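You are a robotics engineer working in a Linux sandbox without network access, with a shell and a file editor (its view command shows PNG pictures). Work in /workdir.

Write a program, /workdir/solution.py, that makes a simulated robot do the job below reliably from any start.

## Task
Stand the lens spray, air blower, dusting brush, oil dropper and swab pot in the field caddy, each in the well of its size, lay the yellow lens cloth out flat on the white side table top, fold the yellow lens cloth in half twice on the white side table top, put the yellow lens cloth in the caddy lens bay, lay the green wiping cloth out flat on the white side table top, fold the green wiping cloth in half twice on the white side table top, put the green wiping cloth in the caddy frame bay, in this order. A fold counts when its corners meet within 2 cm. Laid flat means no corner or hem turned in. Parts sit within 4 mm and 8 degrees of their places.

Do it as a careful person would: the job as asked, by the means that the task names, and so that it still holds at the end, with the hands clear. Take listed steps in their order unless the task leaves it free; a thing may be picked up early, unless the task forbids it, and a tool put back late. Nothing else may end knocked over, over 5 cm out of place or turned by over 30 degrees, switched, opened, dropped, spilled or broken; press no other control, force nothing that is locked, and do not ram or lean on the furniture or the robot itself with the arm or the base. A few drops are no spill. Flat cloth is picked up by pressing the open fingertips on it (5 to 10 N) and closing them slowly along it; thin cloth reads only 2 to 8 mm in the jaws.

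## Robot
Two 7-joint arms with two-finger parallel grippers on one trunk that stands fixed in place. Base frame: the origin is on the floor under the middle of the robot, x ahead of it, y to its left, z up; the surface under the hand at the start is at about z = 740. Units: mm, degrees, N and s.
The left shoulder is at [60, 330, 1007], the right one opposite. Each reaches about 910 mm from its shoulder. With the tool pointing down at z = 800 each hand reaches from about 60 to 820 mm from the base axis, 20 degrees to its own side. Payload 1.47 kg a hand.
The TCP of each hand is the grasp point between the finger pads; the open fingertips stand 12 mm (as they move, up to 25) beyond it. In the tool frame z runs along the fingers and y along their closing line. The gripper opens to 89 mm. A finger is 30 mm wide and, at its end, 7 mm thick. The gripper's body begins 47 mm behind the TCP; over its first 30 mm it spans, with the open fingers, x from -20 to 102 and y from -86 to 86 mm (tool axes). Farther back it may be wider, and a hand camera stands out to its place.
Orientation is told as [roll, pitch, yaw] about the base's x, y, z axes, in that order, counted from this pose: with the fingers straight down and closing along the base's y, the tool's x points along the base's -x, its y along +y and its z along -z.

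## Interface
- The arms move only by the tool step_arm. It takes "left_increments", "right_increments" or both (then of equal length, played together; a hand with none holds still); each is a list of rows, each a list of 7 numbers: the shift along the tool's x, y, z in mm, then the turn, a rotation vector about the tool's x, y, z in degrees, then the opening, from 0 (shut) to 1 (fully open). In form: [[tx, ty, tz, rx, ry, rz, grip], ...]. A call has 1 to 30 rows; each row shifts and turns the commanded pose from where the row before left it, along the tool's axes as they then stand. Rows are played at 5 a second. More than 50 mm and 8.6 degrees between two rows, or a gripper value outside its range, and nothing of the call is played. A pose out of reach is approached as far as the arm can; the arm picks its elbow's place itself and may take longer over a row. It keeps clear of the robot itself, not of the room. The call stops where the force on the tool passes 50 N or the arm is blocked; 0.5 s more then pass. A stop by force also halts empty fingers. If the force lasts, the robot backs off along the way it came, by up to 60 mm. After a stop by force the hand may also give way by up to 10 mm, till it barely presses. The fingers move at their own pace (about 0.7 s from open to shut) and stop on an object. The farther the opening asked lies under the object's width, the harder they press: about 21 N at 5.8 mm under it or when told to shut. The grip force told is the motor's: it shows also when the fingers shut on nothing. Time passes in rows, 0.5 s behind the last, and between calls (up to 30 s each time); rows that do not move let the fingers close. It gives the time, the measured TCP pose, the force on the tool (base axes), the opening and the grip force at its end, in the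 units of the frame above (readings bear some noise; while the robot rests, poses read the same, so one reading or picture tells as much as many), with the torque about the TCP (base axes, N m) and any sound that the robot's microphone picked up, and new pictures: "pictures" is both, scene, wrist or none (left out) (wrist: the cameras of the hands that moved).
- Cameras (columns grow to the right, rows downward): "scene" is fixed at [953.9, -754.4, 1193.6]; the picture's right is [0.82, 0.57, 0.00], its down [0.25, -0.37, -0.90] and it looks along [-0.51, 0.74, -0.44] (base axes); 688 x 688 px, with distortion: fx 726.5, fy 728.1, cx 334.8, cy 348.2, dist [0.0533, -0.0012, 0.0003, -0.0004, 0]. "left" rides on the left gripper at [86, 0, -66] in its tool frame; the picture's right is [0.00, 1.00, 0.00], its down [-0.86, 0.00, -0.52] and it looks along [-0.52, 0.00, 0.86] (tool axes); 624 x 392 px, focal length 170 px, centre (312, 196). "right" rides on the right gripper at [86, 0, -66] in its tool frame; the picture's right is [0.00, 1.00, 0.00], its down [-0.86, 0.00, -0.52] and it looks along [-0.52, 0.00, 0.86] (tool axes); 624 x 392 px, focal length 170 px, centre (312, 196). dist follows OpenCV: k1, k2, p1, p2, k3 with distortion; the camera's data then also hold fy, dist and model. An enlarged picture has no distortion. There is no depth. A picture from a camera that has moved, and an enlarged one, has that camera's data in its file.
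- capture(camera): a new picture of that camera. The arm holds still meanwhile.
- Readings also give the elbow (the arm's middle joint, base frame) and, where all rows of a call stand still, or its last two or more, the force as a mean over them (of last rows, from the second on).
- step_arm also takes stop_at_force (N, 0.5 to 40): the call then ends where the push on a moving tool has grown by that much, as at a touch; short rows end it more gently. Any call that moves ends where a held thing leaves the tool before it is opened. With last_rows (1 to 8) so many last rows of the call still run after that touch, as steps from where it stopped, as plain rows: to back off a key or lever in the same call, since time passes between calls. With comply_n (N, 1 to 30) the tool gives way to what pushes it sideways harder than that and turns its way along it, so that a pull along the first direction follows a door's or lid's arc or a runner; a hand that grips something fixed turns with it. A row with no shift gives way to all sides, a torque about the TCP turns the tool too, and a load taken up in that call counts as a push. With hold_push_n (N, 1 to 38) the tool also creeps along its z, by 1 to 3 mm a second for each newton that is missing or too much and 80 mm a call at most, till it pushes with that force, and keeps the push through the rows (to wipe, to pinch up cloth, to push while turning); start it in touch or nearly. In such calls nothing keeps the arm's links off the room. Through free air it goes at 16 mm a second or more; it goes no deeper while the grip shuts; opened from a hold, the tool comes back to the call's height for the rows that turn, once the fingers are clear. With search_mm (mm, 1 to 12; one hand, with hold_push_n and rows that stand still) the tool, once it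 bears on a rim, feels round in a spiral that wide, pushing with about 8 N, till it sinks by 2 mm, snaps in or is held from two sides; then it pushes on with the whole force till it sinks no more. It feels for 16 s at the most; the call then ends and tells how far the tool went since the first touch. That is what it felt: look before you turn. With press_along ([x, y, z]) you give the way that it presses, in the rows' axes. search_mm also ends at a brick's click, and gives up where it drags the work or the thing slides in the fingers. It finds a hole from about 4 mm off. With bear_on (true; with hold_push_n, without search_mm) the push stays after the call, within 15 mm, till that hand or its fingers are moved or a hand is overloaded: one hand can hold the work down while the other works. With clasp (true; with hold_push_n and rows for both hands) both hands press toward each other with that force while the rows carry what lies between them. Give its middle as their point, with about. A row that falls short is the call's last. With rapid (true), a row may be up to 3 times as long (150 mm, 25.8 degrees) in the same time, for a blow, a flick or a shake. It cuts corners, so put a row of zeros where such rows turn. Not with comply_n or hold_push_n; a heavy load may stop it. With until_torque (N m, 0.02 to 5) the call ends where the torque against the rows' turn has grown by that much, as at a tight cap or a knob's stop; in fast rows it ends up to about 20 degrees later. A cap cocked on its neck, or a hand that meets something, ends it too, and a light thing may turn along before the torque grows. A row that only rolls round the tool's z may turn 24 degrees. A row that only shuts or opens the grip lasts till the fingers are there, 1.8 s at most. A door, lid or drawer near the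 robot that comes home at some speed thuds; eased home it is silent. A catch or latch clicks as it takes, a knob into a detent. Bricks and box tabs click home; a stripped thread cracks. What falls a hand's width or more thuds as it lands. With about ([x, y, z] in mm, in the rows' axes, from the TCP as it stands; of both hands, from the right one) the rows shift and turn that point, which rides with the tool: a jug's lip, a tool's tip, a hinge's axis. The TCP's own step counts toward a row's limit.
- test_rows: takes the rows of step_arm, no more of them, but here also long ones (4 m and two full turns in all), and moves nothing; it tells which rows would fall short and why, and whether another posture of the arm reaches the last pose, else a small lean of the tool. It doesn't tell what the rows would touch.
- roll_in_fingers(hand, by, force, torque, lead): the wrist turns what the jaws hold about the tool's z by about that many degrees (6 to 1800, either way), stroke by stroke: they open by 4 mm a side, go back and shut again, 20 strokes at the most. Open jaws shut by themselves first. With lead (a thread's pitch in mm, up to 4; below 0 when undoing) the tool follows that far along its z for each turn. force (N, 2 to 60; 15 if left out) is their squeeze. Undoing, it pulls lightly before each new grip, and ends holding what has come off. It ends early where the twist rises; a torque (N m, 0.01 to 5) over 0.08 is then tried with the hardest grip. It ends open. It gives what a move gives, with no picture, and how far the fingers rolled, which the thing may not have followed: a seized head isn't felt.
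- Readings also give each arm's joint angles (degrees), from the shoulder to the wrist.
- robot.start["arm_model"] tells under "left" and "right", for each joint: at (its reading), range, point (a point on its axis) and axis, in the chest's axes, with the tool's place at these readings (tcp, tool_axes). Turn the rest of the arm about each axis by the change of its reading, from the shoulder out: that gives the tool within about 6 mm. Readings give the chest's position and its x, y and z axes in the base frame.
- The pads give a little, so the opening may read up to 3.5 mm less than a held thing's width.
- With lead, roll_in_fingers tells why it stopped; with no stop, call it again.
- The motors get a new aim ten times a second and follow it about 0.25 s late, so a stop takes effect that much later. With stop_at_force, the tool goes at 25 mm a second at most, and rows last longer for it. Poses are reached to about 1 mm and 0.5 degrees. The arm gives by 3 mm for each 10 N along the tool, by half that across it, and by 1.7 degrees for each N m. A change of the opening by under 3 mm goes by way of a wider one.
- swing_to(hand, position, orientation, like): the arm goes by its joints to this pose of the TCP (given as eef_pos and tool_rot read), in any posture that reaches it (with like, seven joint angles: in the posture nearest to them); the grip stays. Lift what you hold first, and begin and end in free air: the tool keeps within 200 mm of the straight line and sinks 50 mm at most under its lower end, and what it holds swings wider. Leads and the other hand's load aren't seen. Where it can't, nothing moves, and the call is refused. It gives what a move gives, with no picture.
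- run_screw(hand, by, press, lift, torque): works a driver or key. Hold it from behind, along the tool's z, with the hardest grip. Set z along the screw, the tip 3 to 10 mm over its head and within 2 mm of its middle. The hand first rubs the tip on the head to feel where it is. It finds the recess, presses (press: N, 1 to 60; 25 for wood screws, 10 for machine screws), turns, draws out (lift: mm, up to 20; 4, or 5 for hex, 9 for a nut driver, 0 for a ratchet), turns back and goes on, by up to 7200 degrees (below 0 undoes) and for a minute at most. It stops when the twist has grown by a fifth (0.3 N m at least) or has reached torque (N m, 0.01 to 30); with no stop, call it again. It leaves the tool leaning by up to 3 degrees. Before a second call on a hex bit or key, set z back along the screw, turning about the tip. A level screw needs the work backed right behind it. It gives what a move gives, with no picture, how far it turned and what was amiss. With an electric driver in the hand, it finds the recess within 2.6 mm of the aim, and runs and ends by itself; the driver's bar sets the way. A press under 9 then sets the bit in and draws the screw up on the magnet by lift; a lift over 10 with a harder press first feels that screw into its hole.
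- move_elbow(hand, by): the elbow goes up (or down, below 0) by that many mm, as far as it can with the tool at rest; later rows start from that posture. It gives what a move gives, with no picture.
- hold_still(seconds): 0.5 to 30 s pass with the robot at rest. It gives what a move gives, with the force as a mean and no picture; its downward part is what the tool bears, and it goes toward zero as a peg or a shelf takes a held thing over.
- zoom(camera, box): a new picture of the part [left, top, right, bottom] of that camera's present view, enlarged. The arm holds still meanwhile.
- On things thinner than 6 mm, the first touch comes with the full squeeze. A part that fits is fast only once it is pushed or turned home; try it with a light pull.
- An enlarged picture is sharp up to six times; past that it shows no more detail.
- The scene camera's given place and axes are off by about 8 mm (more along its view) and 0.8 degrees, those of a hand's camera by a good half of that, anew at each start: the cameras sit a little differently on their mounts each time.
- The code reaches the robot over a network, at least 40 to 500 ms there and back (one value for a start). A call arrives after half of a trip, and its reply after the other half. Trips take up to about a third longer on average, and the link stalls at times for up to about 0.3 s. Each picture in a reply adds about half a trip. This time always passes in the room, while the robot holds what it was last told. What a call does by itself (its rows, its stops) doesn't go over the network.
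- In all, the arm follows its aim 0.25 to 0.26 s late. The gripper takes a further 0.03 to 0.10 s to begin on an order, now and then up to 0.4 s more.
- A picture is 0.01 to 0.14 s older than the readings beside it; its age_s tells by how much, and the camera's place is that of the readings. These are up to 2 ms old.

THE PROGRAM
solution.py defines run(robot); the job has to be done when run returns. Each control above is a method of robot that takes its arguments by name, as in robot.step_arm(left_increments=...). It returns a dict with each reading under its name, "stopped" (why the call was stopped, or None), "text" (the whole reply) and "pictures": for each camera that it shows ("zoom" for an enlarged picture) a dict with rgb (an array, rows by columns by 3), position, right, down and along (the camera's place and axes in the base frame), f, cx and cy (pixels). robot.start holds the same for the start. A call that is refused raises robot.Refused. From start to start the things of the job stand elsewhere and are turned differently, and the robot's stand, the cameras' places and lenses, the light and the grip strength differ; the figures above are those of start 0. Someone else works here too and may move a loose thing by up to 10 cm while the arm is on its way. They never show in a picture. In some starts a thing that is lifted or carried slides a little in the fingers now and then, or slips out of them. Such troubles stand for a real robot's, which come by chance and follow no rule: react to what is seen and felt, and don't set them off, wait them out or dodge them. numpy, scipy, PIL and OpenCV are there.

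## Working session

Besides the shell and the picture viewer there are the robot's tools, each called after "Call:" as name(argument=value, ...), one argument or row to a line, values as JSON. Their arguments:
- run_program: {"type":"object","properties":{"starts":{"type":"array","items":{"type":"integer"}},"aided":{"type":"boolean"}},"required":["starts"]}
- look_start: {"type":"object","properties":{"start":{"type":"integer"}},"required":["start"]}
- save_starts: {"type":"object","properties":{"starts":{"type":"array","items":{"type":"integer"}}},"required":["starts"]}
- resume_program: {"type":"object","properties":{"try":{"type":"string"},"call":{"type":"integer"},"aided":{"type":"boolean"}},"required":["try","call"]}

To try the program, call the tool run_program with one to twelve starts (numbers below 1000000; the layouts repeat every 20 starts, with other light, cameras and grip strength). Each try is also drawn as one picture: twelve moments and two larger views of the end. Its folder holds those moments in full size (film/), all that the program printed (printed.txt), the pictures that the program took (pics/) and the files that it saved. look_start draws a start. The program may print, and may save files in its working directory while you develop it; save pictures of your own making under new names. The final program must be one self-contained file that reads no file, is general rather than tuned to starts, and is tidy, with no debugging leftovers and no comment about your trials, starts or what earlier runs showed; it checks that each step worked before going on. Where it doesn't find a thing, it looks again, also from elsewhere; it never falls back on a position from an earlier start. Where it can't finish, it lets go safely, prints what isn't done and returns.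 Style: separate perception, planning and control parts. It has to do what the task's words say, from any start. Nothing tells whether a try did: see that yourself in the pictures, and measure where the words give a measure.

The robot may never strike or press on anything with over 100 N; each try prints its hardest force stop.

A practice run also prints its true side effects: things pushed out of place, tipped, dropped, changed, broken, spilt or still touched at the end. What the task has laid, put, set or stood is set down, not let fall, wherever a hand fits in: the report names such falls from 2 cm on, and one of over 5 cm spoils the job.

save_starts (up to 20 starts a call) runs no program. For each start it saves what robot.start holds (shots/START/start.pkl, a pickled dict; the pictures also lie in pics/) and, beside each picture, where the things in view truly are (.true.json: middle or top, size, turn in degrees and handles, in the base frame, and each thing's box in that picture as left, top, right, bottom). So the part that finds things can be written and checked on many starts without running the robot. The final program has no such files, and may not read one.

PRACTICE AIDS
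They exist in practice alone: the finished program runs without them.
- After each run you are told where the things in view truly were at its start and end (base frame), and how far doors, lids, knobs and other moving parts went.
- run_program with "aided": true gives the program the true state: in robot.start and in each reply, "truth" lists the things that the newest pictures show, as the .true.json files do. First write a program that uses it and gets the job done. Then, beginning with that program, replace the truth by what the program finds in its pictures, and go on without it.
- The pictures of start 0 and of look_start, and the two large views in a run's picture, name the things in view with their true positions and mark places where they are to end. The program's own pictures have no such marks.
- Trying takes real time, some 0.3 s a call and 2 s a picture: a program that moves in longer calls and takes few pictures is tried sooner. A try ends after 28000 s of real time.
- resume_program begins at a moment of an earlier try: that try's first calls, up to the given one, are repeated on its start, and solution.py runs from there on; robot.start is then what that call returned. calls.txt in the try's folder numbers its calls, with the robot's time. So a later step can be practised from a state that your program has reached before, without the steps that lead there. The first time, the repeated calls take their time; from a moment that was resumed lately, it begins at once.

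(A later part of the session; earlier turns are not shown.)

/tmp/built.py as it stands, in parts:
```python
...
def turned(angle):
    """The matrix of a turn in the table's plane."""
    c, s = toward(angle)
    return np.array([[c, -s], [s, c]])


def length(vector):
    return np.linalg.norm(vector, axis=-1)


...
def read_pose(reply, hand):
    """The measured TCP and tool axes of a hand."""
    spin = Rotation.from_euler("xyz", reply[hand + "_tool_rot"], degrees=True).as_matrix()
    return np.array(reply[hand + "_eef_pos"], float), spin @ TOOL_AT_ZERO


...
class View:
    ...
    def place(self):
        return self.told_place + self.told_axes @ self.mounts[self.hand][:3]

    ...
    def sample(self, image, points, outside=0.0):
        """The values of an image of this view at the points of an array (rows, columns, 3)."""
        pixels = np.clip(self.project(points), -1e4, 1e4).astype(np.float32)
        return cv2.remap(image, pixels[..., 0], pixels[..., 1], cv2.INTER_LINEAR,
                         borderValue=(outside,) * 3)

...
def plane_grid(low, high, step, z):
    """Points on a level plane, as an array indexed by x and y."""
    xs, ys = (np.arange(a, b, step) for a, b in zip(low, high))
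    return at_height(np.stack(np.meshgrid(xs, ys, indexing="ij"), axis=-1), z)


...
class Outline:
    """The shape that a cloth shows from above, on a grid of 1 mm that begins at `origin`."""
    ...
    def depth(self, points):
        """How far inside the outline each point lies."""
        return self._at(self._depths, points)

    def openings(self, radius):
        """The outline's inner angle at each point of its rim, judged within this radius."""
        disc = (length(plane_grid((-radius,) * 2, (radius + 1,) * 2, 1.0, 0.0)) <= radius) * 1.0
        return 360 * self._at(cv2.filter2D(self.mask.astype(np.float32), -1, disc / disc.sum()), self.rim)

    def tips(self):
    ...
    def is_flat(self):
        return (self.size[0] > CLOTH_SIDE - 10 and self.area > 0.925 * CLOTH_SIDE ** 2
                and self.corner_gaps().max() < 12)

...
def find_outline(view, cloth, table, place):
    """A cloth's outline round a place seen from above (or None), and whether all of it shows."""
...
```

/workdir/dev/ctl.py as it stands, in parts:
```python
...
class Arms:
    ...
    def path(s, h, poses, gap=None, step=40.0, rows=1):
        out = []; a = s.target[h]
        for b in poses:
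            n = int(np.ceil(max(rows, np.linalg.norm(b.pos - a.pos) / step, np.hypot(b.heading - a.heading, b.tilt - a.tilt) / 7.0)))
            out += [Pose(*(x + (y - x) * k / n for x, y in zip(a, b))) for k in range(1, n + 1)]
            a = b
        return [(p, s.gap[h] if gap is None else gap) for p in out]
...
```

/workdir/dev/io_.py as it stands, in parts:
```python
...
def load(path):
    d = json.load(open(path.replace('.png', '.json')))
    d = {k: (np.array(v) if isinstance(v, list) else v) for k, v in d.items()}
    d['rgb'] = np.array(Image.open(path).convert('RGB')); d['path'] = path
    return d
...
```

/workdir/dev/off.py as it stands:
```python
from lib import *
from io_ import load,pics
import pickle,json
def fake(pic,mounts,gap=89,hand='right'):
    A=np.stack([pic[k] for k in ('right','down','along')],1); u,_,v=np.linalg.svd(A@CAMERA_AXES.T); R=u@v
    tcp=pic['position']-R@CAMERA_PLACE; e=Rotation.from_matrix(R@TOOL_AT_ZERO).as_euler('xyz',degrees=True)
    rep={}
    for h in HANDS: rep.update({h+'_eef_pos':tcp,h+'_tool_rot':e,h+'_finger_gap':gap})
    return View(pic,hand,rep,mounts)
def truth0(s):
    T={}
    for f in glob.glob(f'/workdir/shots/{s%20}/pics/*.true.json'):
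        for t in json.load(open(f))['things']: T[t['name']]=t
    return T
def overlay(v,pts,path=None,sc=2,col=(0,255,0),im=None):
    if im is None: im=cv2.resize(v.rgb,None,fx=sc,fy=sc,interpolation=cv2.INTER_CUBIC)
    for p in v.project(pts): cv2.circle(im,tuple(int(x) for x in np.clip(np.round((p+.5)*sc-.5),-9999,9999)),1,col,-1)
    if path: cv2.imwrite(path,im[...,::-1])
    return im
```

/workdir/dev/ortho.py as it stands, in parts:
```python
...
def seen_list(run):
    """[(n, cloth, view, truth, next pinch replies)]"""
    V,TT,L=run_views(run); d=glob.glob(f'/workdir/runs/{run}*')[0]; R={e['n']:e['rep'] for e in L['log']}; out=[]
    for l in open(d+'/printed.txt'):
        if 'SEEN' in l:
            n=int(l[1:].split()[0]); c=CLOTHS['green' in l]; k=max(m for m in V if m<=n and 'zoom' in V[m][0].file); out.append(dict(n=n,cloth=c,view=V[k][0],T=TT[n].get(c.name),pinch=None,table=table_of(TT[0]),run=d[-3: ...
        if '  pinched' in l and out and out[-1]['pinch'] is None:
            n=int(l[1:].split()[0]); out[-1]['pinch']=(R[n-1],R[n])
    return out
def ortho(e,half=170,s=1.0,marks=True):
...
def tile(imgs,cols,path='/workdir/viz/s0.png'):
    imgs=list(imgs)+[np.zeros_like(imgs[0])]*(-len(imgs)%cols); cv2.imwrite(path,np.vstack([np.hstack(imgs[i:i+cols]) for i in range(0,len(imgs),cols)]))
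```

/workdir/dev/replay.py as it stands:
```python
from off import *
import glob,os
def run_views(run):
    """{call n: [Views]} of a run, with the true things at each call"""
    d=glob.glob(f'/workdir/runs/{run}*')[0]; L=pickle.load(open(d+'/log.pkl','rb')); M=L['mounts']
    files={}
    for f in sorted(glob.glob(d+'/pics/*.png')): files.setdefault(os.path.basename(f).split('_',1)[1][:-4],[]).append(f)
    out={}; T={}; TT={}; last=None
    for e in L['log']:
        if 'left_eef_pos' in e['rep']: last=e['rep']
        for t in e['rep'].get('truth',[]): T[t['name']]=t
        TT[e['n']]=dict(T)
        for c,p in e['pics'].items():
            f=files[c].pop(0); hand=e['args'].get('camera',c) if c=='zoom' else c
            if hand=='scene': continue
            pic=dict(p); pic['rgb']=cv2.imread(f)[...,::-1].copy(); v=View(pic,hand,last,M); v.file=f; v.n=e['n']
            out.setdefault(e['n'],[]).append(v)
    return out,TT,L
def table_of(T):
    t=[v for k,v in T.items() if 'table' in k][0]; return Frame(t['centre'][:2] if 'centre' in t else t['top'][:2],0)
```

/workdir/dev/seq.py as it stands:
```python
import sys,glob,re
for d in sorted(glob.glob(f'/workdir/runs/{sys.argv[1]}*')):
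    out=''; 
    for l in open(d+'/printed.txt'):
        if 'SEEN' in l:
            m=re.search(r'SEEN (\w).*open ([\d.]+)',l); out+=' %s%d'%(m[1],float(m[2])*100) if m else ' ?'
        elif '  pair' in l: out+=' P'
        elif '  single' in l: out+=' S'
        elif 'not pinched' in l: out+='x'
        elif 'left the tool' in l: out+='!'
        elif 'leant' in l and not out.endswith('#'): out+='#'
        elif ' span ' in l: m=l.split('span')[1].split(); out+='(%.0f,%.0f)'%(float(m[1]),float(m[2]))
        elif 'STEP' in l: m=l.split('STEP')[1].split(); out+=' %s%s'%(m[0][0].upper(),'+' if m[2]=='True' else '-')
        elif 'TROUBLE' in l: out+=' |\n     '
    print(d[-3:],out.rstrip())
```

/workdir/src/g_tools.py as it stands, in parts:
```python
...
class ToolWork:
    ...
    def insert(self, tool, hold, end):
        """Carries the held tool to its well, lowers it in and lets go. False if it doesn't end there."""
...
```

View /workdir/viz/s0.png

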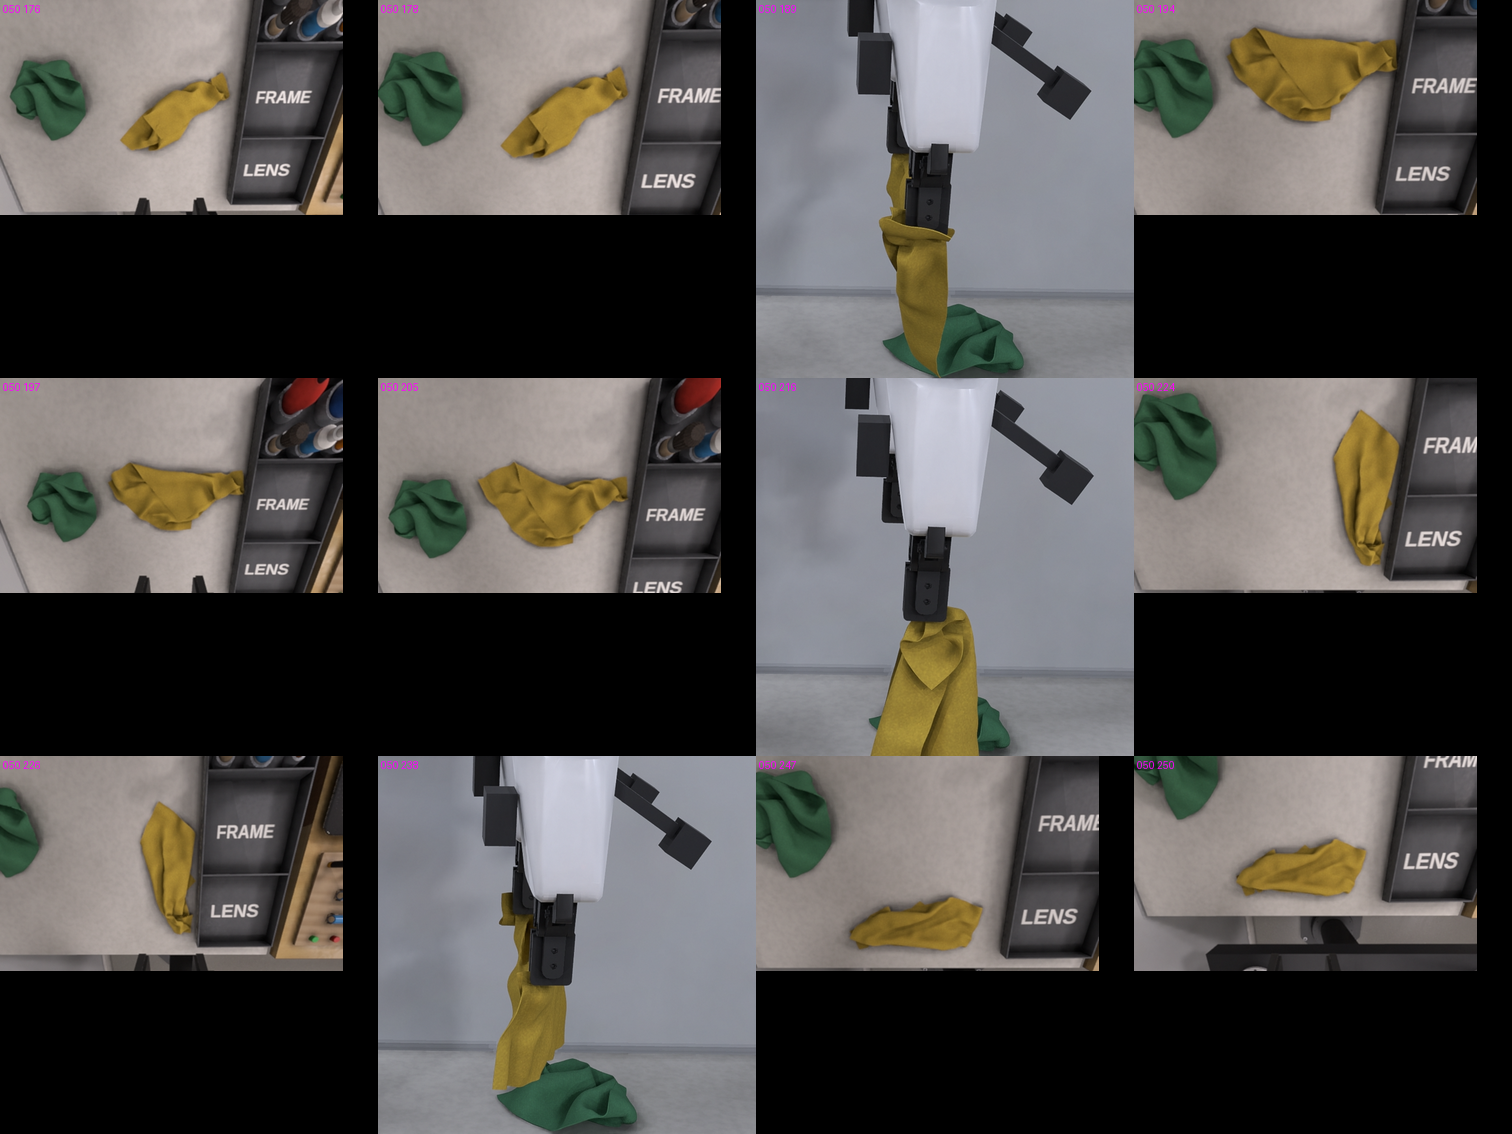

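```bash
cd /workdir/dev; cat > /tmp/v2.py <<'E'
import sys; sys.path.insert(0,'/workdir/dev')
from ortho import *
imgs=[]
for r,i in (('124',2),('125',1),('126',3),('132',1),('134',0),('138',2)):
    e=seen_list('048_start'+r)[i]; imgs.append(ortho(e,150,2.0,False)); print(e['view'].focal,e['view'].place,e['view'].rgb.shape)
tile(imgs,3)
E
python3 /tmp/v2.py
```

```text
277.3 [ 572.2   161.03 1106.17] (392, 624, 3)
278.5 [ 529.07   71.09 1109.75] (392, 624, 3)
277.8 [ 371.17  115.93 1112.63] (392, 624, 3)
277.3 [ 524.07   69.56 1111.84] (392, 624, 3)
312.3 [ 474.05  358.04 1112.65] (392, 624, 3)
314.8 [ 465.56   70.21 1107.89] (392, 624, 3)
```

View /workdir/viz/s0.png

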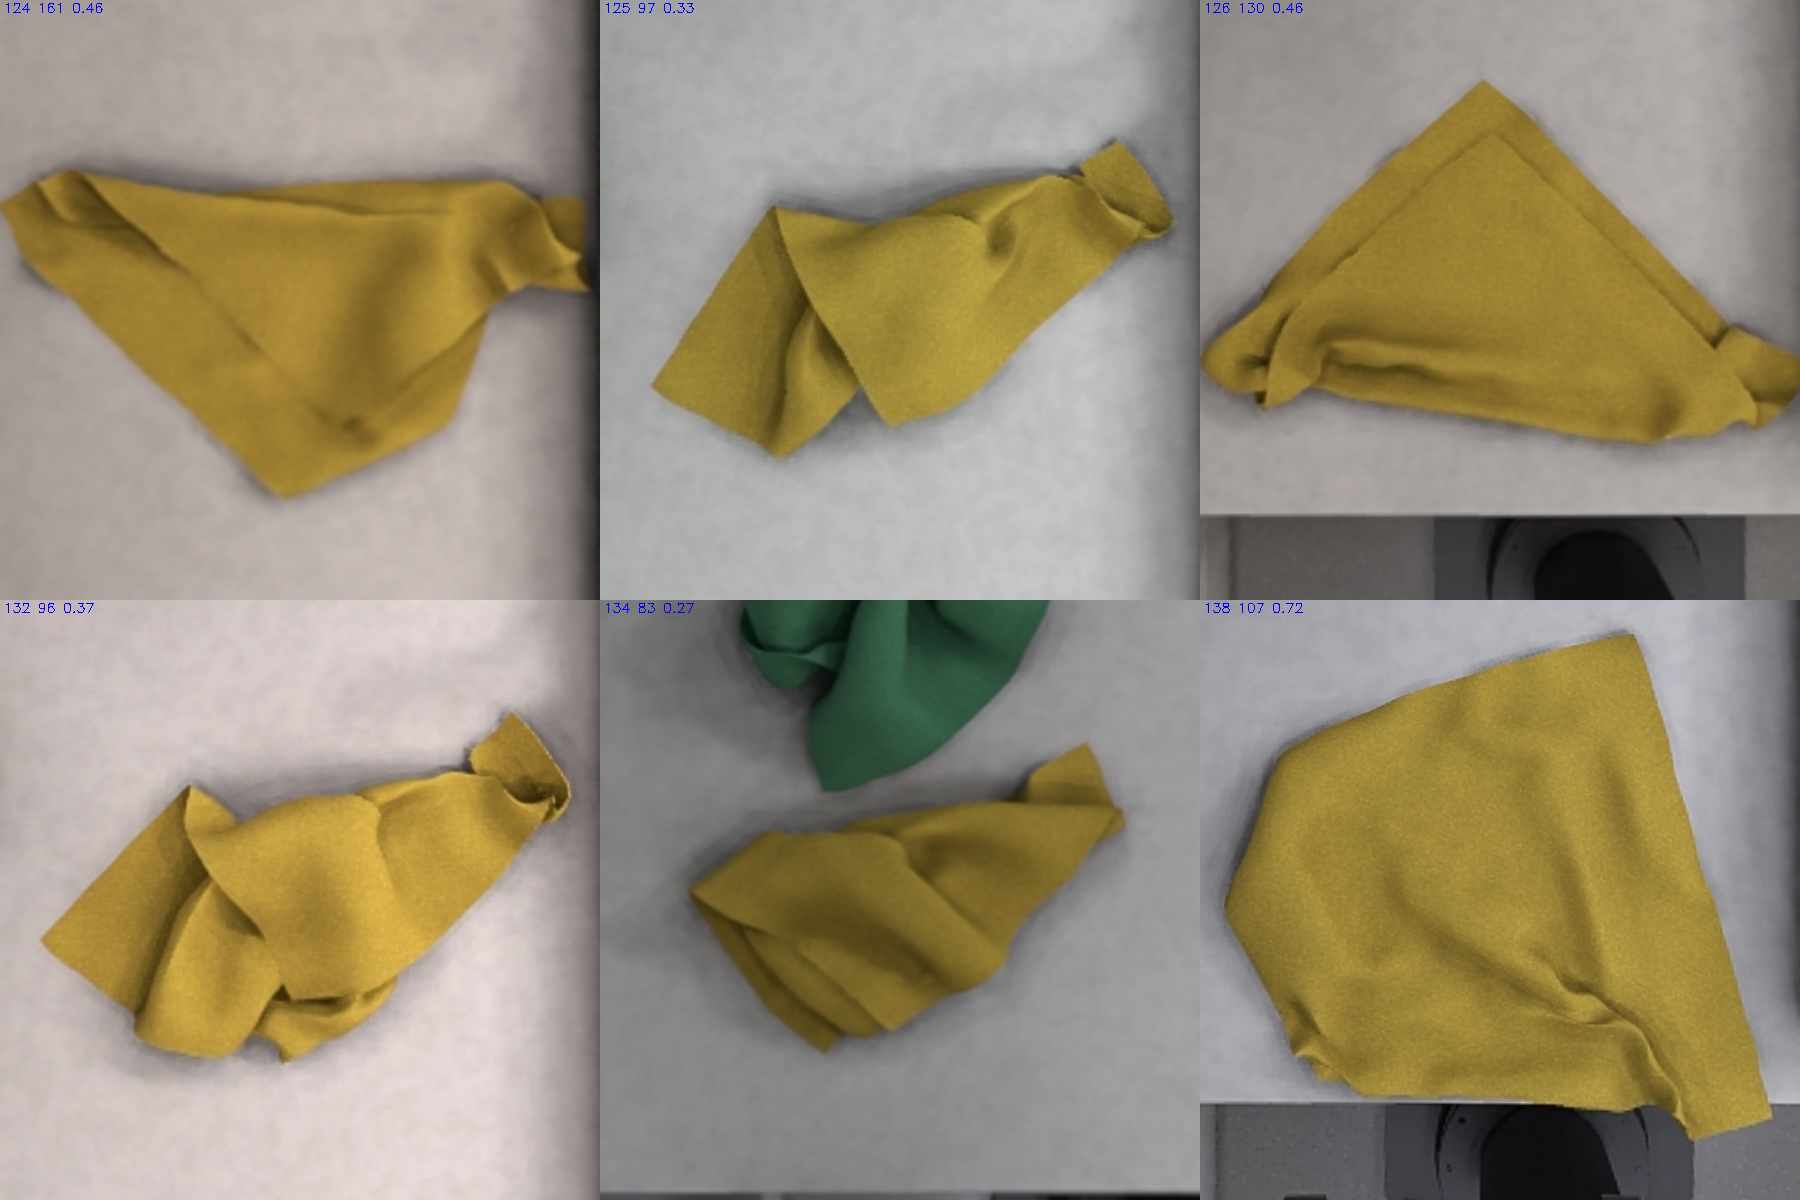

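```bash
cd /workdir/dev; cat replay.py; grep -c SEEN ../runs/*/printed.txt | awk -F: '$2>2' | sed 's/..\/runs\///;s/\/printed.txt//' | tr '\n' ' '
```

```text
from off import *
import glob,os
def run_views(run):
    """{call n: [Views]} of a run, with the true things at each call"""
    d=glob.glob(f'/workdir/runs/{run}*')[0]; L=pickle.load(open(d+'/log.pkl','rb')); M=L['mounts']
    files={}
    for f in sorted(glob.glob(d+'/pics/*.png')): files.setdefault(os.path.basename(f).split('_',1)[1][:-4],[]).append(f)
    out={}; T={}; TT={}; last=None
    for e in L['log']:
        if 'left_eef_pos' in e['rep']: last=e['rep']
        for t in e['rep'].get('truth',[]): T[t['name']]=t
        TT[e['n']]=dict(T)
        for c,p in e['pics'].items():
            f=files[c].pop(0); hand=e['args'].get('camera',c) if c=='zoom' else c
            if hand=='scene': continue
            pic=dict(p); pic['rgb']=cv2.imread(f)[...,::-1].copy(); v=View(pic,hand,last,M); v.file=f; v.n=e['n']
            out.setdefault(e['n'],[]).append(v)
    return out,TT,L
def table_of(T):
    t=[v for k,v in T.items() if 'table' in k][0]; return Frame(t['centre'][:2] if 'centre' in t else t['top'][:2],0)
022_start100:14 022_start101:15 022_start102:16 022_start104:15 022_start105:16 022_start106:16 022_start108:16 022_start110:16 022_start112:16 022_start114:16 022_start115:16 022_start118:16 030_start100:3 038_start100:3 039_start100:3 040_start100:3 041_start100:4 042_start100:4 045_start100:4 048_start120:9 048_start122:9 048_start124:9 048_start125:9 048_start126:9 048_start128:9 048_start130:18 048_start132:19 048_start134:9 048_start135:19 048_start138:9 049_start124:5 050_start124:5 
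```

```bash
cd /workdir/dev; python3 seq.py 022; cat > data.py <<'E'
from ortho import *
def collect(runs):
    D=[]
    for r in runs:
        for d in sorted(glob.glob(f'/workdir/runs/{r}*')):
            try: S=seen_list(os.path.basename(d))
            except Exception as ex: print(d,ex); continue
            for i,e in enumerate(S):
                if not e['T']: continue
                C=np.array(e['T']['own_corners']); place=np.r_[C.mean(0)[:2],742]
                o,whole=find_outline(e['view'],e['cloth'],e['table'],place)
                if o is None: continue
                grid=plane_grid(place[:2]-330,place[:2]+330,1.,742)
                grey=e['view'].sample(e['view'].grey,grid)
                P=None
                if e['pinch']: P={h:read_pose(e['pinch'][1],h)[0] for h in HANDS if read_pose(e['pinch'][1],h)[0][2]<790}
                D.append(dict(run=os.path.basename(d),i=i,n=e['n'],colour=e['cloth'].colour,C=C,open=e['T']['lies_open'],rim=o.rim,origin=o.origin,grey=grey.astype(np.uint8),pinch=P,whole=whole,cam=e['view'].place))
    return D
def outline_of(d):
    return Outline(np.round(d['rim']-d['origin'])[:,None,::-1].astype(np.int32),d['grey'].shape,d['origin'])
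if __name__=='__main__':
    D=collect(sys.argv[2:]); pickle.dump(D,open(sys.argv[1],'wb')); print(len(D))
E
python3 data.py /tmp/D1.pkl 022 048 049 050; python3 - <<'E'
import sys; sys.path.insert(0,'/workdir/dev')
from data import *
D=pickle.load(open('/tmp/D1.pkl','rb'))
for a,b in zip(D,D[1:]):
    if a['run']==b['run'] and a['colour']==b['colour'] and a['pinch'] and len(a['pinch'])==2 and b['open']>.66:
        idx=[length(a['C'][:,:2]-p[:2]).argmin() for p in a['pinch'].values()]; ds=[length(a['C'][:,:2]-p[:2]).min() for p in a['pinch'].values()]
        oa,o=outline_of(a),outline_of(b); dep=o.depth(b['C'][:,:2]); free=[k for k in range(4) if k not in idx]
        print(a['run'][:3],a['run'][-3:],a['colour'][0],'%.2f>%.2f'%(a['open'],b['open']),idx[0],idx[1],'d',np.round(ds),'was in',np.round(oa.depth(a['C'][idx,:2])),'held in',np.round(dep[idx]),'free in',np.round(dep[free]),'+x' if b['C'][idx,0].mean()>b['C'][free,0].mean() else '-x')
E
```

```text
100  y27 P(194,-14)! y33 P(165,2) y93 y49 H+ y28 Q+ y27 P- |
      g26 S g48 P(168,-65) g92 Px g91 P(178,3) g95 P(178,1) g95 P!(262,96) g40 P#x# g40 |
101  y27 P(166,-15) y71 P(178,15) y93 P(178,2) y96 y50 H+ y28 Q+ y27 P+ g26 S g54 P(202,-26) g73 P(181,-67) g93 P(179,-85) g91 P(188,85) g91 P(188,-4) g93 P(152,-81) g91 |
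102  y27 P(196,-39) y42 P(178,2) y47 P(179,25) y95 P(178,0) y94 P(179,-0) y93 Px y93 P(171,1) y93 |
      g26 S g53 P(193,-8) g77 P(178,-11) g95 P(190,11) g91 P(166,-2) g95 P(184,8) g93 Px g92 |
104  y27 P#(139,-40) y46 P(265,4) y44 P#x y46 Px y44 P#x y46 Px y46 P(179,-31)# y87 |
      g27 S g69 P(179,93) g95 P(179,2) g96 g49 H+ g28 Q+ g26 P+
105  y27 Px y26 P(263,-14) y22 S y35 P(152,-12) y49 Px y49 P(181,-63) y68 Px y67 |
      g26 S g57 P(249,-35) g70 P(177,-56) g94 P(178,3) g96 P(178,-90) g95 P#x g95 P#x g95 |
106  y27 P#x y27 P#(146,-17) y45 P(177,-24) y89 P(180,-6) y92 P(167,-1) y91 P!(265,-2) y39 P(237,-65) y43 |
      g26 S g45 P(179,5) g92 P(182,5) g91 P(178,-4) g96 P(179,-1) g95 P(178,-1) g97 P(178,1) g96 |
108  y27 Px y26 P#x y25 P#x y26 P!(144,-43) y33 P#x y30 P#(149,74) y30 P#(175,59) y56 |
      g26 S g55 P(229,-23) g75 P(179,-67) g91 Px g92 P(179,0) g93 P(181,-1) g90 P(179,89) g95 |
110  y27 Px y27 P#x# y26 S y31 Px y33 Px y32 Px y31 Px y31 |
      g26 S g51 P(173,-22) g70 Px g68 Px g66 P#(189,43) g91 P(179,-9) g92 Px g87 |
112  y27 Px y25 Px y26 P(138,-42) y72 P(217,89) y76 P#x# y75 P#(145,76) y70 P(176,-2) y75 |
      g26 S g56 P(152,-14) g77 P(185,-79) g83 P(190,28) g77 P(175,-26) g85 P(164,10) g91 P!(267,-83) g49 |
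114  y27 Px y28 P#x y28 P#(176,-18) y41 Px y41 Px y42 Px y39 Px y37 |
      g26 S g34 P(234,-44) g60 P(217,-40) g59 P(178,-64) g91 P(192,9) g90 P(179,-14) g92 Px g89 |
115  y27 P!(263,-37)# y32 S# y23 S#x# y23 S#x# y23 S#x# y23 S#x# y23 S# y27 |
     # g26 S g59 P(210,-9) g75 P(172,-72) g83 P(177,-1) g85 P(138,9) g86 P(178,-7) g84 P(149,0) g86 |
118  y27 Px y27 Px y26 P#!(165,-18) y47 P(161,-3) y53 P(165,71) y65 Px y64 P(164,2) y79 |
      g26 S g61 P(179,12) g94 P(178,-1) g83 P(178,1) g76 P(179,-0) g81 Px g80 Px g78 |Traceback (most recent call last):
  File "/workdir/dev/data.py", line 22, in <module>
    D=collect(sys.argv[2:]); pickle.dump(D,open(sys.argv[1],'wb')); print(len(D))
              ^^^
NameError: name 'sys' is not defined. Did you forget to import 'sys'?
Traceback (most recent call last):
  File "<stdin>", line 3, in <module>
FileNotFoundError: [Errno 2] No such file or directory: '/tmp/D1.pkl'
```

```bash
cd /workdir/dev; sed -i '1s/^/import sys\n/' data.py; python3 data.py /tmp/D1.pkl 022 048 049 050; cat > /tmp/a1.py <<'E'
import sys; sys.path.insert(0,'/workdir/dev')
from data import *
D=pickle.load(open(sys.argv[1],'rb'))
for a,b in zip(D,D[1:]):
    if a['run']==b['run'] and a['colour']==b['colour'] and a['pinch'] and len(a['pinch'])==2 and b['open']>.66:
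        idx=[length(a['C'][:,:2]-p[:2]).argmin() for p in a['pinch'].values()]; ds=[length(a['C'][:,:2]-p[:2]).min() for p in a['pinch'].values()]
        if (idx[0]-idx[1])%2==0 or length(a['C']-b['C']).max()<25: continue
        oa,o=outline_of(a),outline_of(b); dep=o.depth(b['C'][:,:2]); free=[k for k in range(4) if k not in idx]
        f=lambda v:'%2d %2d'%tuple(v)
        print(a['run'][1:3],a['run'][-3:],a['colour'][0],'%2d>%2d'%(100*a['open'],100*b['open']),'d',f(ds),'was',f(oa.depth(a['C'][idx,:2])),'held',f(dep[idx]),'free',f(dep[free]),'+' if b['C'][idx,0].mean()>b['C'][free,0].mean() else '-', 'FLAT'*int(o.is_flat()))
E
python3 /tmp/a1.py /tmp/D1.pkl
```

```text
326
22 100 g 48>92 d 39 17 was  0 27 held  0 32 free  0  7 - 
22 100 g 91>95 d 25 39 was  5  0 held  4  0 free  0  4 + FLAT
22 100 g 95>95 d 40 33 was  0  4 held  0  0 free  0  4 - FLAT
22 101 y 27>71 d 65 47 was 35  0 held  0  5 free  0 74 - 
22 101 y 71>93 d 39 40 was  0  0 held  0  0 free  0  0 - FLAT
22 101 y 93>96 d 37 40 was  0  0 held  0  0 free  0  0 + FLAT
22 101 g 54>73 d 62 26 was 67 35 held 74 36 free 50  0 + 
22 101 g 73>93 d 42 17 was  0 36 held  0 33 free  0  0 - 
22 101 g 93>91 d 38 40 was  0  0 held  0 11 free  0 34 + 
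22 101 g 91>91 d 29 43 was 11  0 held  8  0 free  0 33 + 
22 101 g 91>93 d 40  3 was  0 33 held  0 35 free  0 15 - 
22 101 g 93>91 d 38 19 was  0 15 held  0 25 free  0 32 + 
22 102 y 47>95 d 36 42 was  0  0 held  0  0 free  0  0 + 
22 102 y 95>94 d 40 39 was  0  0 held  0  0 free  0  0 - FLAT
22 102 y 94>93 d 40 38 was  0  0 held  0  0 free  0 27 + 
22 102 g 53>77 d 46 12 was 15 28 held 20 18 free  0  0 + 
22 102 g 77>95 d 38 40 was  0  0 held  6  0 free  1 17 - 
22 102 g 95>91 d 36 12 was  1 17 held  4  6 free  6  0 + 
22 102 g 91>95 d 30 41 was  6  0 held  5  0 free  1 10 - 
22 102 g 95>93 d 37 24 was  1 10 held  0 14 free  8  0 + FLAT
22 104 y 46>87 d 15 40 was 24  0 held 15  0 free  0  0 - 
22 104 g 69>95 d 39 39 was  0  0 held  0  6 free  0  0 - FLAT
22 104 g 95>96 d 38 39 was  0  0 held  0  0 free  0  0 + FLAT
22 105 y 49>68 d 35 36 was  0  0 held  2  0 free 39  3 + 
22 105 g 70>94 d 27 35 was  6  1 held  7  0 free  0  1 + 
22 105 g 94>96 d 40 37 was  0  1 held  0  0 free  0  6 - 
22 105 g 96>95 d 39 36 was  0  0 held  0  0 free  2  0 - FLAT
22 106 y 45>89 d  4 41 was 25  0 held 21  0 free  0  0 - 
22 106 y 89>92 d 39 36 was  0  0 held  0  0 free 25  0 + 
22 106 g 45>92 d 33 50 was  4  0 held  0  1 free  0  0 - 
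22 106 g 92>91 d 37 37 was  0  0 held  0 16 free  0  1 + 
22 106 g 91>96 d 42 38 was  0  1 held  0  0 free  0  0 - 
22 106 g 96>95 d 38 38 was  0  0 held  0  6 free  0  0 + FLAT
22 106 g 95>97 d 41 41 was  0  0 held  0  0 free  0  0 - FLAT
22 106 g 97>96 d 38 36 was  0  0 held  0  6 free  0  0 + FLAT
22 108 g 75>91 d 37 37 was  0  0 held  0  0 free  8  0 + FLAT
22 108 g 91>92 d 31 33 was  8  0 held  0  0 free  0  0 + FLAT
22 108 g 92>93 d 38 40 was  0  0 held  0  0 free  4  0 + FLAT
22 108 g 93>90 d 34 40 was  4  0 held  3  0 free  0  0 - FLAT
22 108 g 90>95 d 37 39 was  0  0 held  0  0 free  5  0 + FLAT
22 110 g 51>70 d 76 23 was 63 33 held 76 27 free 42  0 + 
22 110 g 66>91 d 33 43 was 42  0 held  8  0 free  0  4 - 
22 110 g 91>92 d 37 32 was  0  4 held  0  0 free 40  0 + 
22 112 y 26>72 d 14 47 was 38  0 held  0  0 free  0  1 + 
22 112 y 72>76 d 35 42 was  0  0 held  0 56 free  0  0 + 
22 112 y 70>75 d 28 62 was  0 51 held  0 47 free  0  0 + 
22 112 g 56>77 d 14 46 was 18 66 held 26 48 free  0  3 - 
22 112 g 77>83 d 12 38 was 26  0 held 14  0 free 47  1 + 
22 112 g 83>77 d 27 37 was 47  1 held 53  0 free  0 34 - 
22 112 g 77>85 d  9 40 was 34  0 held  0  0 free 21  1 + 
22 112 g 85>91 d 39 43 was  0  0 held  0  0 free  0  5 + FLAT
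22 114 g 59>91 d 28 40 was  8  0 held  3  4 free 27  0 - 
22 114 g 91>90 d 39  5 was  0 27 held  0  4 free  0  2 + 
22 114 g 90>92 d 35 35 was  0  4 held  0  9 free  0  2 + FLAT
22 115 g 59>75 d 32 50 was  3 57 held  0 18 free  3  0 - 
22 115 g 75>83 d 38 34 was  0  3 held  0  3 free 23  0 + 
22 115 g 85>86 d 37 42 was 18  0 held  6  0 free  6  0 - 
22 115 g 86>84 d 38 31 was  0  6 held  0  1 free  0  0 + 
22 115 g 84>86 d 44 42 was  0  0 held  0  0 free  1  0 - 
22 118 y 64>79 d 51 40 was 15  0 held 23  2 free  0 32 + 
22 118 g 61>94 d 37 42 was  0  0 held  2  0 free  0  2 - FLAT
22 118 g 94>83 d 38 34 was  0  2 held  0  0 free  0  0 + 
48 120 y 55>74 d 44 59 was  0  6 held  0 45 free 25  0 - 
48 120 y 74>90 d 49 41 was  0  0 held  0  4 free  0 22 + 
48 120 y 90>93 d 47  9 was  0 22 held  0 17 free  0  0 - 
48 120 y 93>91 d 46 43 was  0  0 held  0  4 free  0 23 + 
48 124 y 66>71 d 51 66 was  0 68 held  0 71 free 23  4 + 
48 125 y 64>75 d 45 60 was  0  0 held  0  0 free 18  5 + 
48 126 y 50>68 d 42 32 was  0 42 held  0 23 free  0  0 + 
48 130 y 55>85 d 40 45 was  3  0 held  1  0 free  0 37 + 
48 130 y 85>87 d 47 42 was  0  0 held  0  0 free  3  0 - 
48 130 y 87>94 d 43 28 was  0  3 held  0  2 free  0  0 + FLAT
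48 130 y 42>76 d 18  4 was 31 28 held 35 28 free  0  0 + 
48 130 y 76>89 d 45 46 was  0  0 held  0  0 free  6  0 - 
48 130 y 89>90 d 44 36 was  0  6 held  0 11 free 18  0 + 
48 130 y 90>90 d 26 47 was 18  0 held  7  0 free  1  0 - 
48 130 y 88>86 d 62 38 was  0  0 held  0  0 free 18  0 + 
48 132 y 83>92 d 46 46 was  0  0 held  0  0 free  0  0 - FLAT
48 132 g 63>70 d 71 19 was 62 38 held 58 44 free  6  0 + 
48 132 g 70>97 d 30 47 was  6  0 held  5  0 free  0  0 - FLAT
48 134 y 66>88 d 44 11 was  0 23 held  0 24 free  0  0 + 
48 135 y 59>68 d 50 31 was  0 13 held  0 35 free  0 77 - 
48 135 y 68>87 d 47 17 was  0 35 held  0 39 free  0  0 - 
48 135 y 87>94 d 47 42 was  0  0 held  0  0 free  0  0 + FLAT
48 138 y 43>72 d 53 49 was  0  0 held  2  0 free 44 59 + 
48 138 y 72>80 d 17 41 was 44  2 held 41  0 free  0 16 + 
48 138 y 80>90 d 47 39 was  0  0 held  0  0 free 28  0 - 
48 138 y 90>85 d 41 15 was  0 28 held  0 15 free  0  0 + 
48 138 y 85>89 d 48 48 was  0  0 held  0  0 free 15  0 - 
48 138 y 88>86 d 44 36 was  0 16 held  0 13 free  0  0 - 
```

```bash
cd /workdir/dev; cat > /tmp/a2.py <<'E'
import sys; sys.path.insert(0,'/workdir/dev')
from data import *
from scipy.optimize import minimize
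D=pickle.load(open('/tmp/D1.pkl','rb'))
X=[];Y=[];I=[]
for k,d in enumerate(D):
    o=outline_of(d)
    if not d['whole'] or (length(d['C'][:,None]-d['C']).max()<60) : continue
    if d['open']<.52 and np.sort(length(d['C'][:,None]-d['C']),1)[:,1].max()<30: continue
    C=d['cam'][:2]+(d['C'][:,:2]-d['cam'][:2])*((d['cam'][2]-742)/(d['cam'][2]-d['C'][:,2:]))
    op={r:o.openings(r) for r in (6,10,16,24,36,55)}
    m=(o._depths>3.5).astype(np.float32); lg=np.log(d['grey'].astype(np.float32)+4)
    G={}
    for s in (1.2,2.5):
        sm=cv2.GaussianBlur(lg*m,(0,0),s)/np.maximum(cv2.GaussianBlur(m,(0,0),s),1e-3); G[s]=np.hypot(*np.gradient(sm))*100
    cells=np.argwhere(o._depths>5); pts=cells+o.origin
    for t in o.tips():
        i=length(o.rim-t.place).argmin(); dist=length(pts-t.place); f=[op[r][i] for r in op]
        for s in G:
            for R in (18,30,45):
                v=G[s][tuple(cells[dist<R].T)]; f.append(np.percentile(v,90) if len(v)>5 else 3)
        X.append(f+[t.sharpness]); Y.append(length(C-t.place).min()); I.append((k,*t.place))
pickle.dump((np.array(X),np.array(Y),I),open('/tmp/F.pkl','wb'))
X=np.array(X);Y=np.array(Y); op=np.array([D[i[0]]['open'] for i in I])
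for name,sel in (('true',(Y<8)&(op<.8)),('near',(Y>=8)&(Y<20)&(op<.8)),('false',(Y>=20)&(op<.8)),('trueF',(Y<8)&(op>=.8)),('falseF',(Y>=12)&(op>=.8))):
    print(name,sel.sum()); print(np.percentile(X[sel],[10,25,50,75,90],axis=0))
E
python3 /tmp/a2.py
```

```text
true 447
[[114.69 103.34  97.11  91.96  87.51  77.91   0.83   0.93   1.05   0.39   0.56   0.76   0.03]
 [121.06 109.02 101.63  96.58  92.64  87.88   1.12   1.46   2.03   0.7    1.12   1.58   0.35]
 [130.62 116.97 108.41 103.6   99.75  95.46   2.28   3.94   4.73   1.8    2.77   3.41   0.77]
 [138.58 123.79 115.63 112.74 110.27 110.12   4.54   6.81   6.71   3.53   4.49   4.55   0.92]
 [149.73 137.87 127.56 124.68 130.09 133.69  10.31   9.91   9.11   5.65   6.1    5.92   0.96]]
near 35
[[135.08 121.97 113.38 110.47 100.35  91.27   1.19   1.54   1.91   0.67   1.38   1.38   0.  ]
 [140.18 129.46 126.25 120.67 113.16 103.19   1.78   2.39   2.83   1.27   1.77   2.16   0.  ]
 [152.92 140.82 134.15 131.91 125.95 120.68   2.52   4.17   4.69   2.09   3.04   3.5    0.02]
 [164.07 157.85 154.03 149.58 144.65 143.08   5.79   6.53   6.86   3.18   4.32   4.62   0.16]
 [179.04 171.48 161.62 156.37 157.73 158.41   9.76   7.73   8.19   4.77   5.07   5.65   0.56]]
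false 896
[[130.62 118.11 107.95 104.1  103.48  97.59   1.47   1.62   1.8    1.06   1.21   1.52   0.  ]
 [143.36 130.6  124.22 120.87 118.   114.34   2.22   2.78   3.14   1.72   2.24   2.47   0.  ]
 [156.11 148.77 142.28 138.94 136.57 132.35   4.24   5.14   5.17   3.01   3.92   3.9    0.01]
 [165.66 158.99 154.03 152.19 152.09 150.35   9.32   9.07   8.01   5.68   5.97   5.56   0.13]
 [172.04 165.8  161.71 159.82 160.5  160.44  14.52  12.26  11.14   8.55   8.2    7.75   0.67]]
trueF 258
[[108.32  98.8   94.86  91.96  90.69  91.03   1.03   1.18   1.24   0.56   0.76   0.88   0.41]
 [114.69 104.76 100.39  96.58  95.48  94.06   1.41   1.82   2.06   0.98   1.44   1.66   0.66]
 [124.25 112.43 106.15 102.4   99.13  97.26   2.2    3.67   3.64   1.63   2.95   2.85   0.82]
 [133.81 119.24 112.81 107.42 104.61 102.32   3.78   6.59   5.6    2.86   4.92   4.42   0.9 ]
 [143.36 127.53 119.83 115.71 110.58 107.53   5.93   8.63   6.85   4.52   5.86   5.33   0.95]]
falseF 208
[[133.81 124.92 118.34 114.97 115.03 112.75   1.25   1.39   1.53   0.83   0.99   1.22   0.  ]
 [146.55 137.13 132.35 133.02 130.84 128.78   1.71   2.09   2.2    1.25   1.59   1.79   0.  ]
 [159.29 151.61 146.12 148.38 150.38 148.72   2.79   3.62   3.37   2.13   2.97   2.84   0.  ]
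 [168.85 163.53 158.54 157.81 160.9  161.54   5.56   6.08   5.11   4.26   4.68   4.09   0.02]
 [175.22 169.21 162.75 162.03 164.17 167.64  12.3    9.88   7.05   7.3    6.91   5.68   0.3 ]]
```

```bash
cd /workdir/dev; cat > /tmp/a3.py <<'E'
import sys; sys.path.insert(0,'/workdir/dev')
from data import *
D=pickle.load(open('/tmp/D1.pkl','rb')); X,Y,I=pickle.load(open('/tmp/F.pkl','rb'))
def side_feats(o,p):
    i=length(o.rim-p).argmin(); n=len(o.rim); out=[]; 
    for R in (22,45):
        L=[]
        for sg in (1,-1):
            q=o.rim[(i+sg*np.arange(0,70))%n].astype(float); dd=length(q-p); k=np.argmax(dd>R) if (dd>R).any() else 69; q=q[:k][dd[:k]>4]
            if len(q)<4: q=o.rim[(i+sg*np.arange(2,8))%n].astype(float)
            c=q.mean(0); u,s,v=np.linalg.svd(q-c,full_matrices=False); w=v[0]*np.sign(v[0]@(c-p)); L.append((c,w,s[1]/np.sqrt(len(q))))
        ang=np.degrees(np.arccos(np.clip(L[0][1]@L[1][1],-1,1))); miss=np.mean([abs((p-c)@turned(90)@w) for c,w,_ in L])
        out+=[ang,max(l[2] for l in L),miss]
    return out
O={}
F=np.array([side_feats(O.setdefault(k,None) or O.__setitem__(k,outline_of(D[k])) or O[k],np.array(p)) for k,*p in I])
pickle.dump(F,open('/tmp/F2.pkl','wb'))
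op=np.array([D[i[0]]['open'] for i in I])
for name,sel in (('true',(Y<8)&(op<.8)),('false',(Y>=20)&(op<.8)),('trueF',(Y<8)&(op>=.8)),('falseF',(Y>=12)&(op>=.8))):
    print(name,sel.sum()); print(np.percentile(F[sel],[5,10,25,50,75,90],axis=0))
rng=np.random.default_rng(0); imgs=[]
for sel in ((Y<8)&(op>.28)&(op<.85),(Y>=15)&(op>.28)&(F[:,0]<108)):
    print(sel.sum())
    for j in rng.permutation(np.where(sel)[0])[:48]:
        k,*p=I[j]; c=(np.array(p)-D[k]['origin']).astype(int); g=D[k]['grey'][c[0]-40:c[0]+40,c[1]-40:c[1]+40].astype(np.float32); g=cv2.resize(g,None,fx=1.8,fy=1.8); med=np.median(D[k]['grey'][outline_of(D[k]).mask>0]); g=np.clip(128+(g/med-1)*260,0,255).astype(np.uint8); g=cv2.cvtColor(g,cv2.COLOR_GRAY2BGR)
        cv2.putText(g,'%d %d %.1f %.1f'%(F[j,0],F[j,3],F[j,1],X[j,9]),(2,11),0,.4,(0,0,255) if Y[j]>10 else (255,0,0)); imgs.append(g)
tile(imgs,12)
E
python3 /tmp/a3.py
```

```text
true 447
[[ 67.16   0.29   0.4   51.8    0.42   0.47]
 [ 78.4    0.31   0.51  67.03   0.48   0.72]
 [ 84.55   0.36   0.79  77.64   0.69   1.25]
 [ 92.96   0.43   1.17  91.     1.37   2.11]
 [105.9    0.61   1.67 109.63   2.13   3.42]
 [133.49   1.38   2.49 145.5    3.29   5.16]]
false 896
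[[ 84.73   0.3    0.28  88.31   0.42   0.43]
 [ 90.39   0.32   0.39  94.88   0.47   0.71]
 [108.36   0.38   0.67 109.98   0.73   1.19]
 [131.75   0.47   1.12 133.04   1.23   2.17]
 [147.88   0.65   1.75 152.18   2.14   3.48]
 [159.55   1.01   2.47 167.67   3.33   4.78]]
trueF 258
[[ 75.9    0.28   0.25  83.87   0.45   0.36]
 [ 80.17   0.29   0.32  86.01   0.5    0.55]
 [ 87.42   0.35   0.52  88.94   0.67   0.95]
 [ 95.02   0.44   0.89  93.14   0.99   1.49]
 [102.76   0.52   1.35  98.15   1.29   2.25]
 [110.82   0.7    1.93 105.03   1.98   3.27]]
falseF 208
[[ 97.59   0.3    0.29 100.2    0.5    0.39]
 [109.74   0.32   0.38 104.65   0.54   0.52]
 [129.38   0.4    0.7  124.2    0.75   1.04]
 [144.5    0.5    1.11 149.75   1.2    1.91]
 [156.78   0.76   1.66 170.52   2.18   2.98]
 [164.21   1.06   2.31 176.84   3.02   4.09]]
346
153
```

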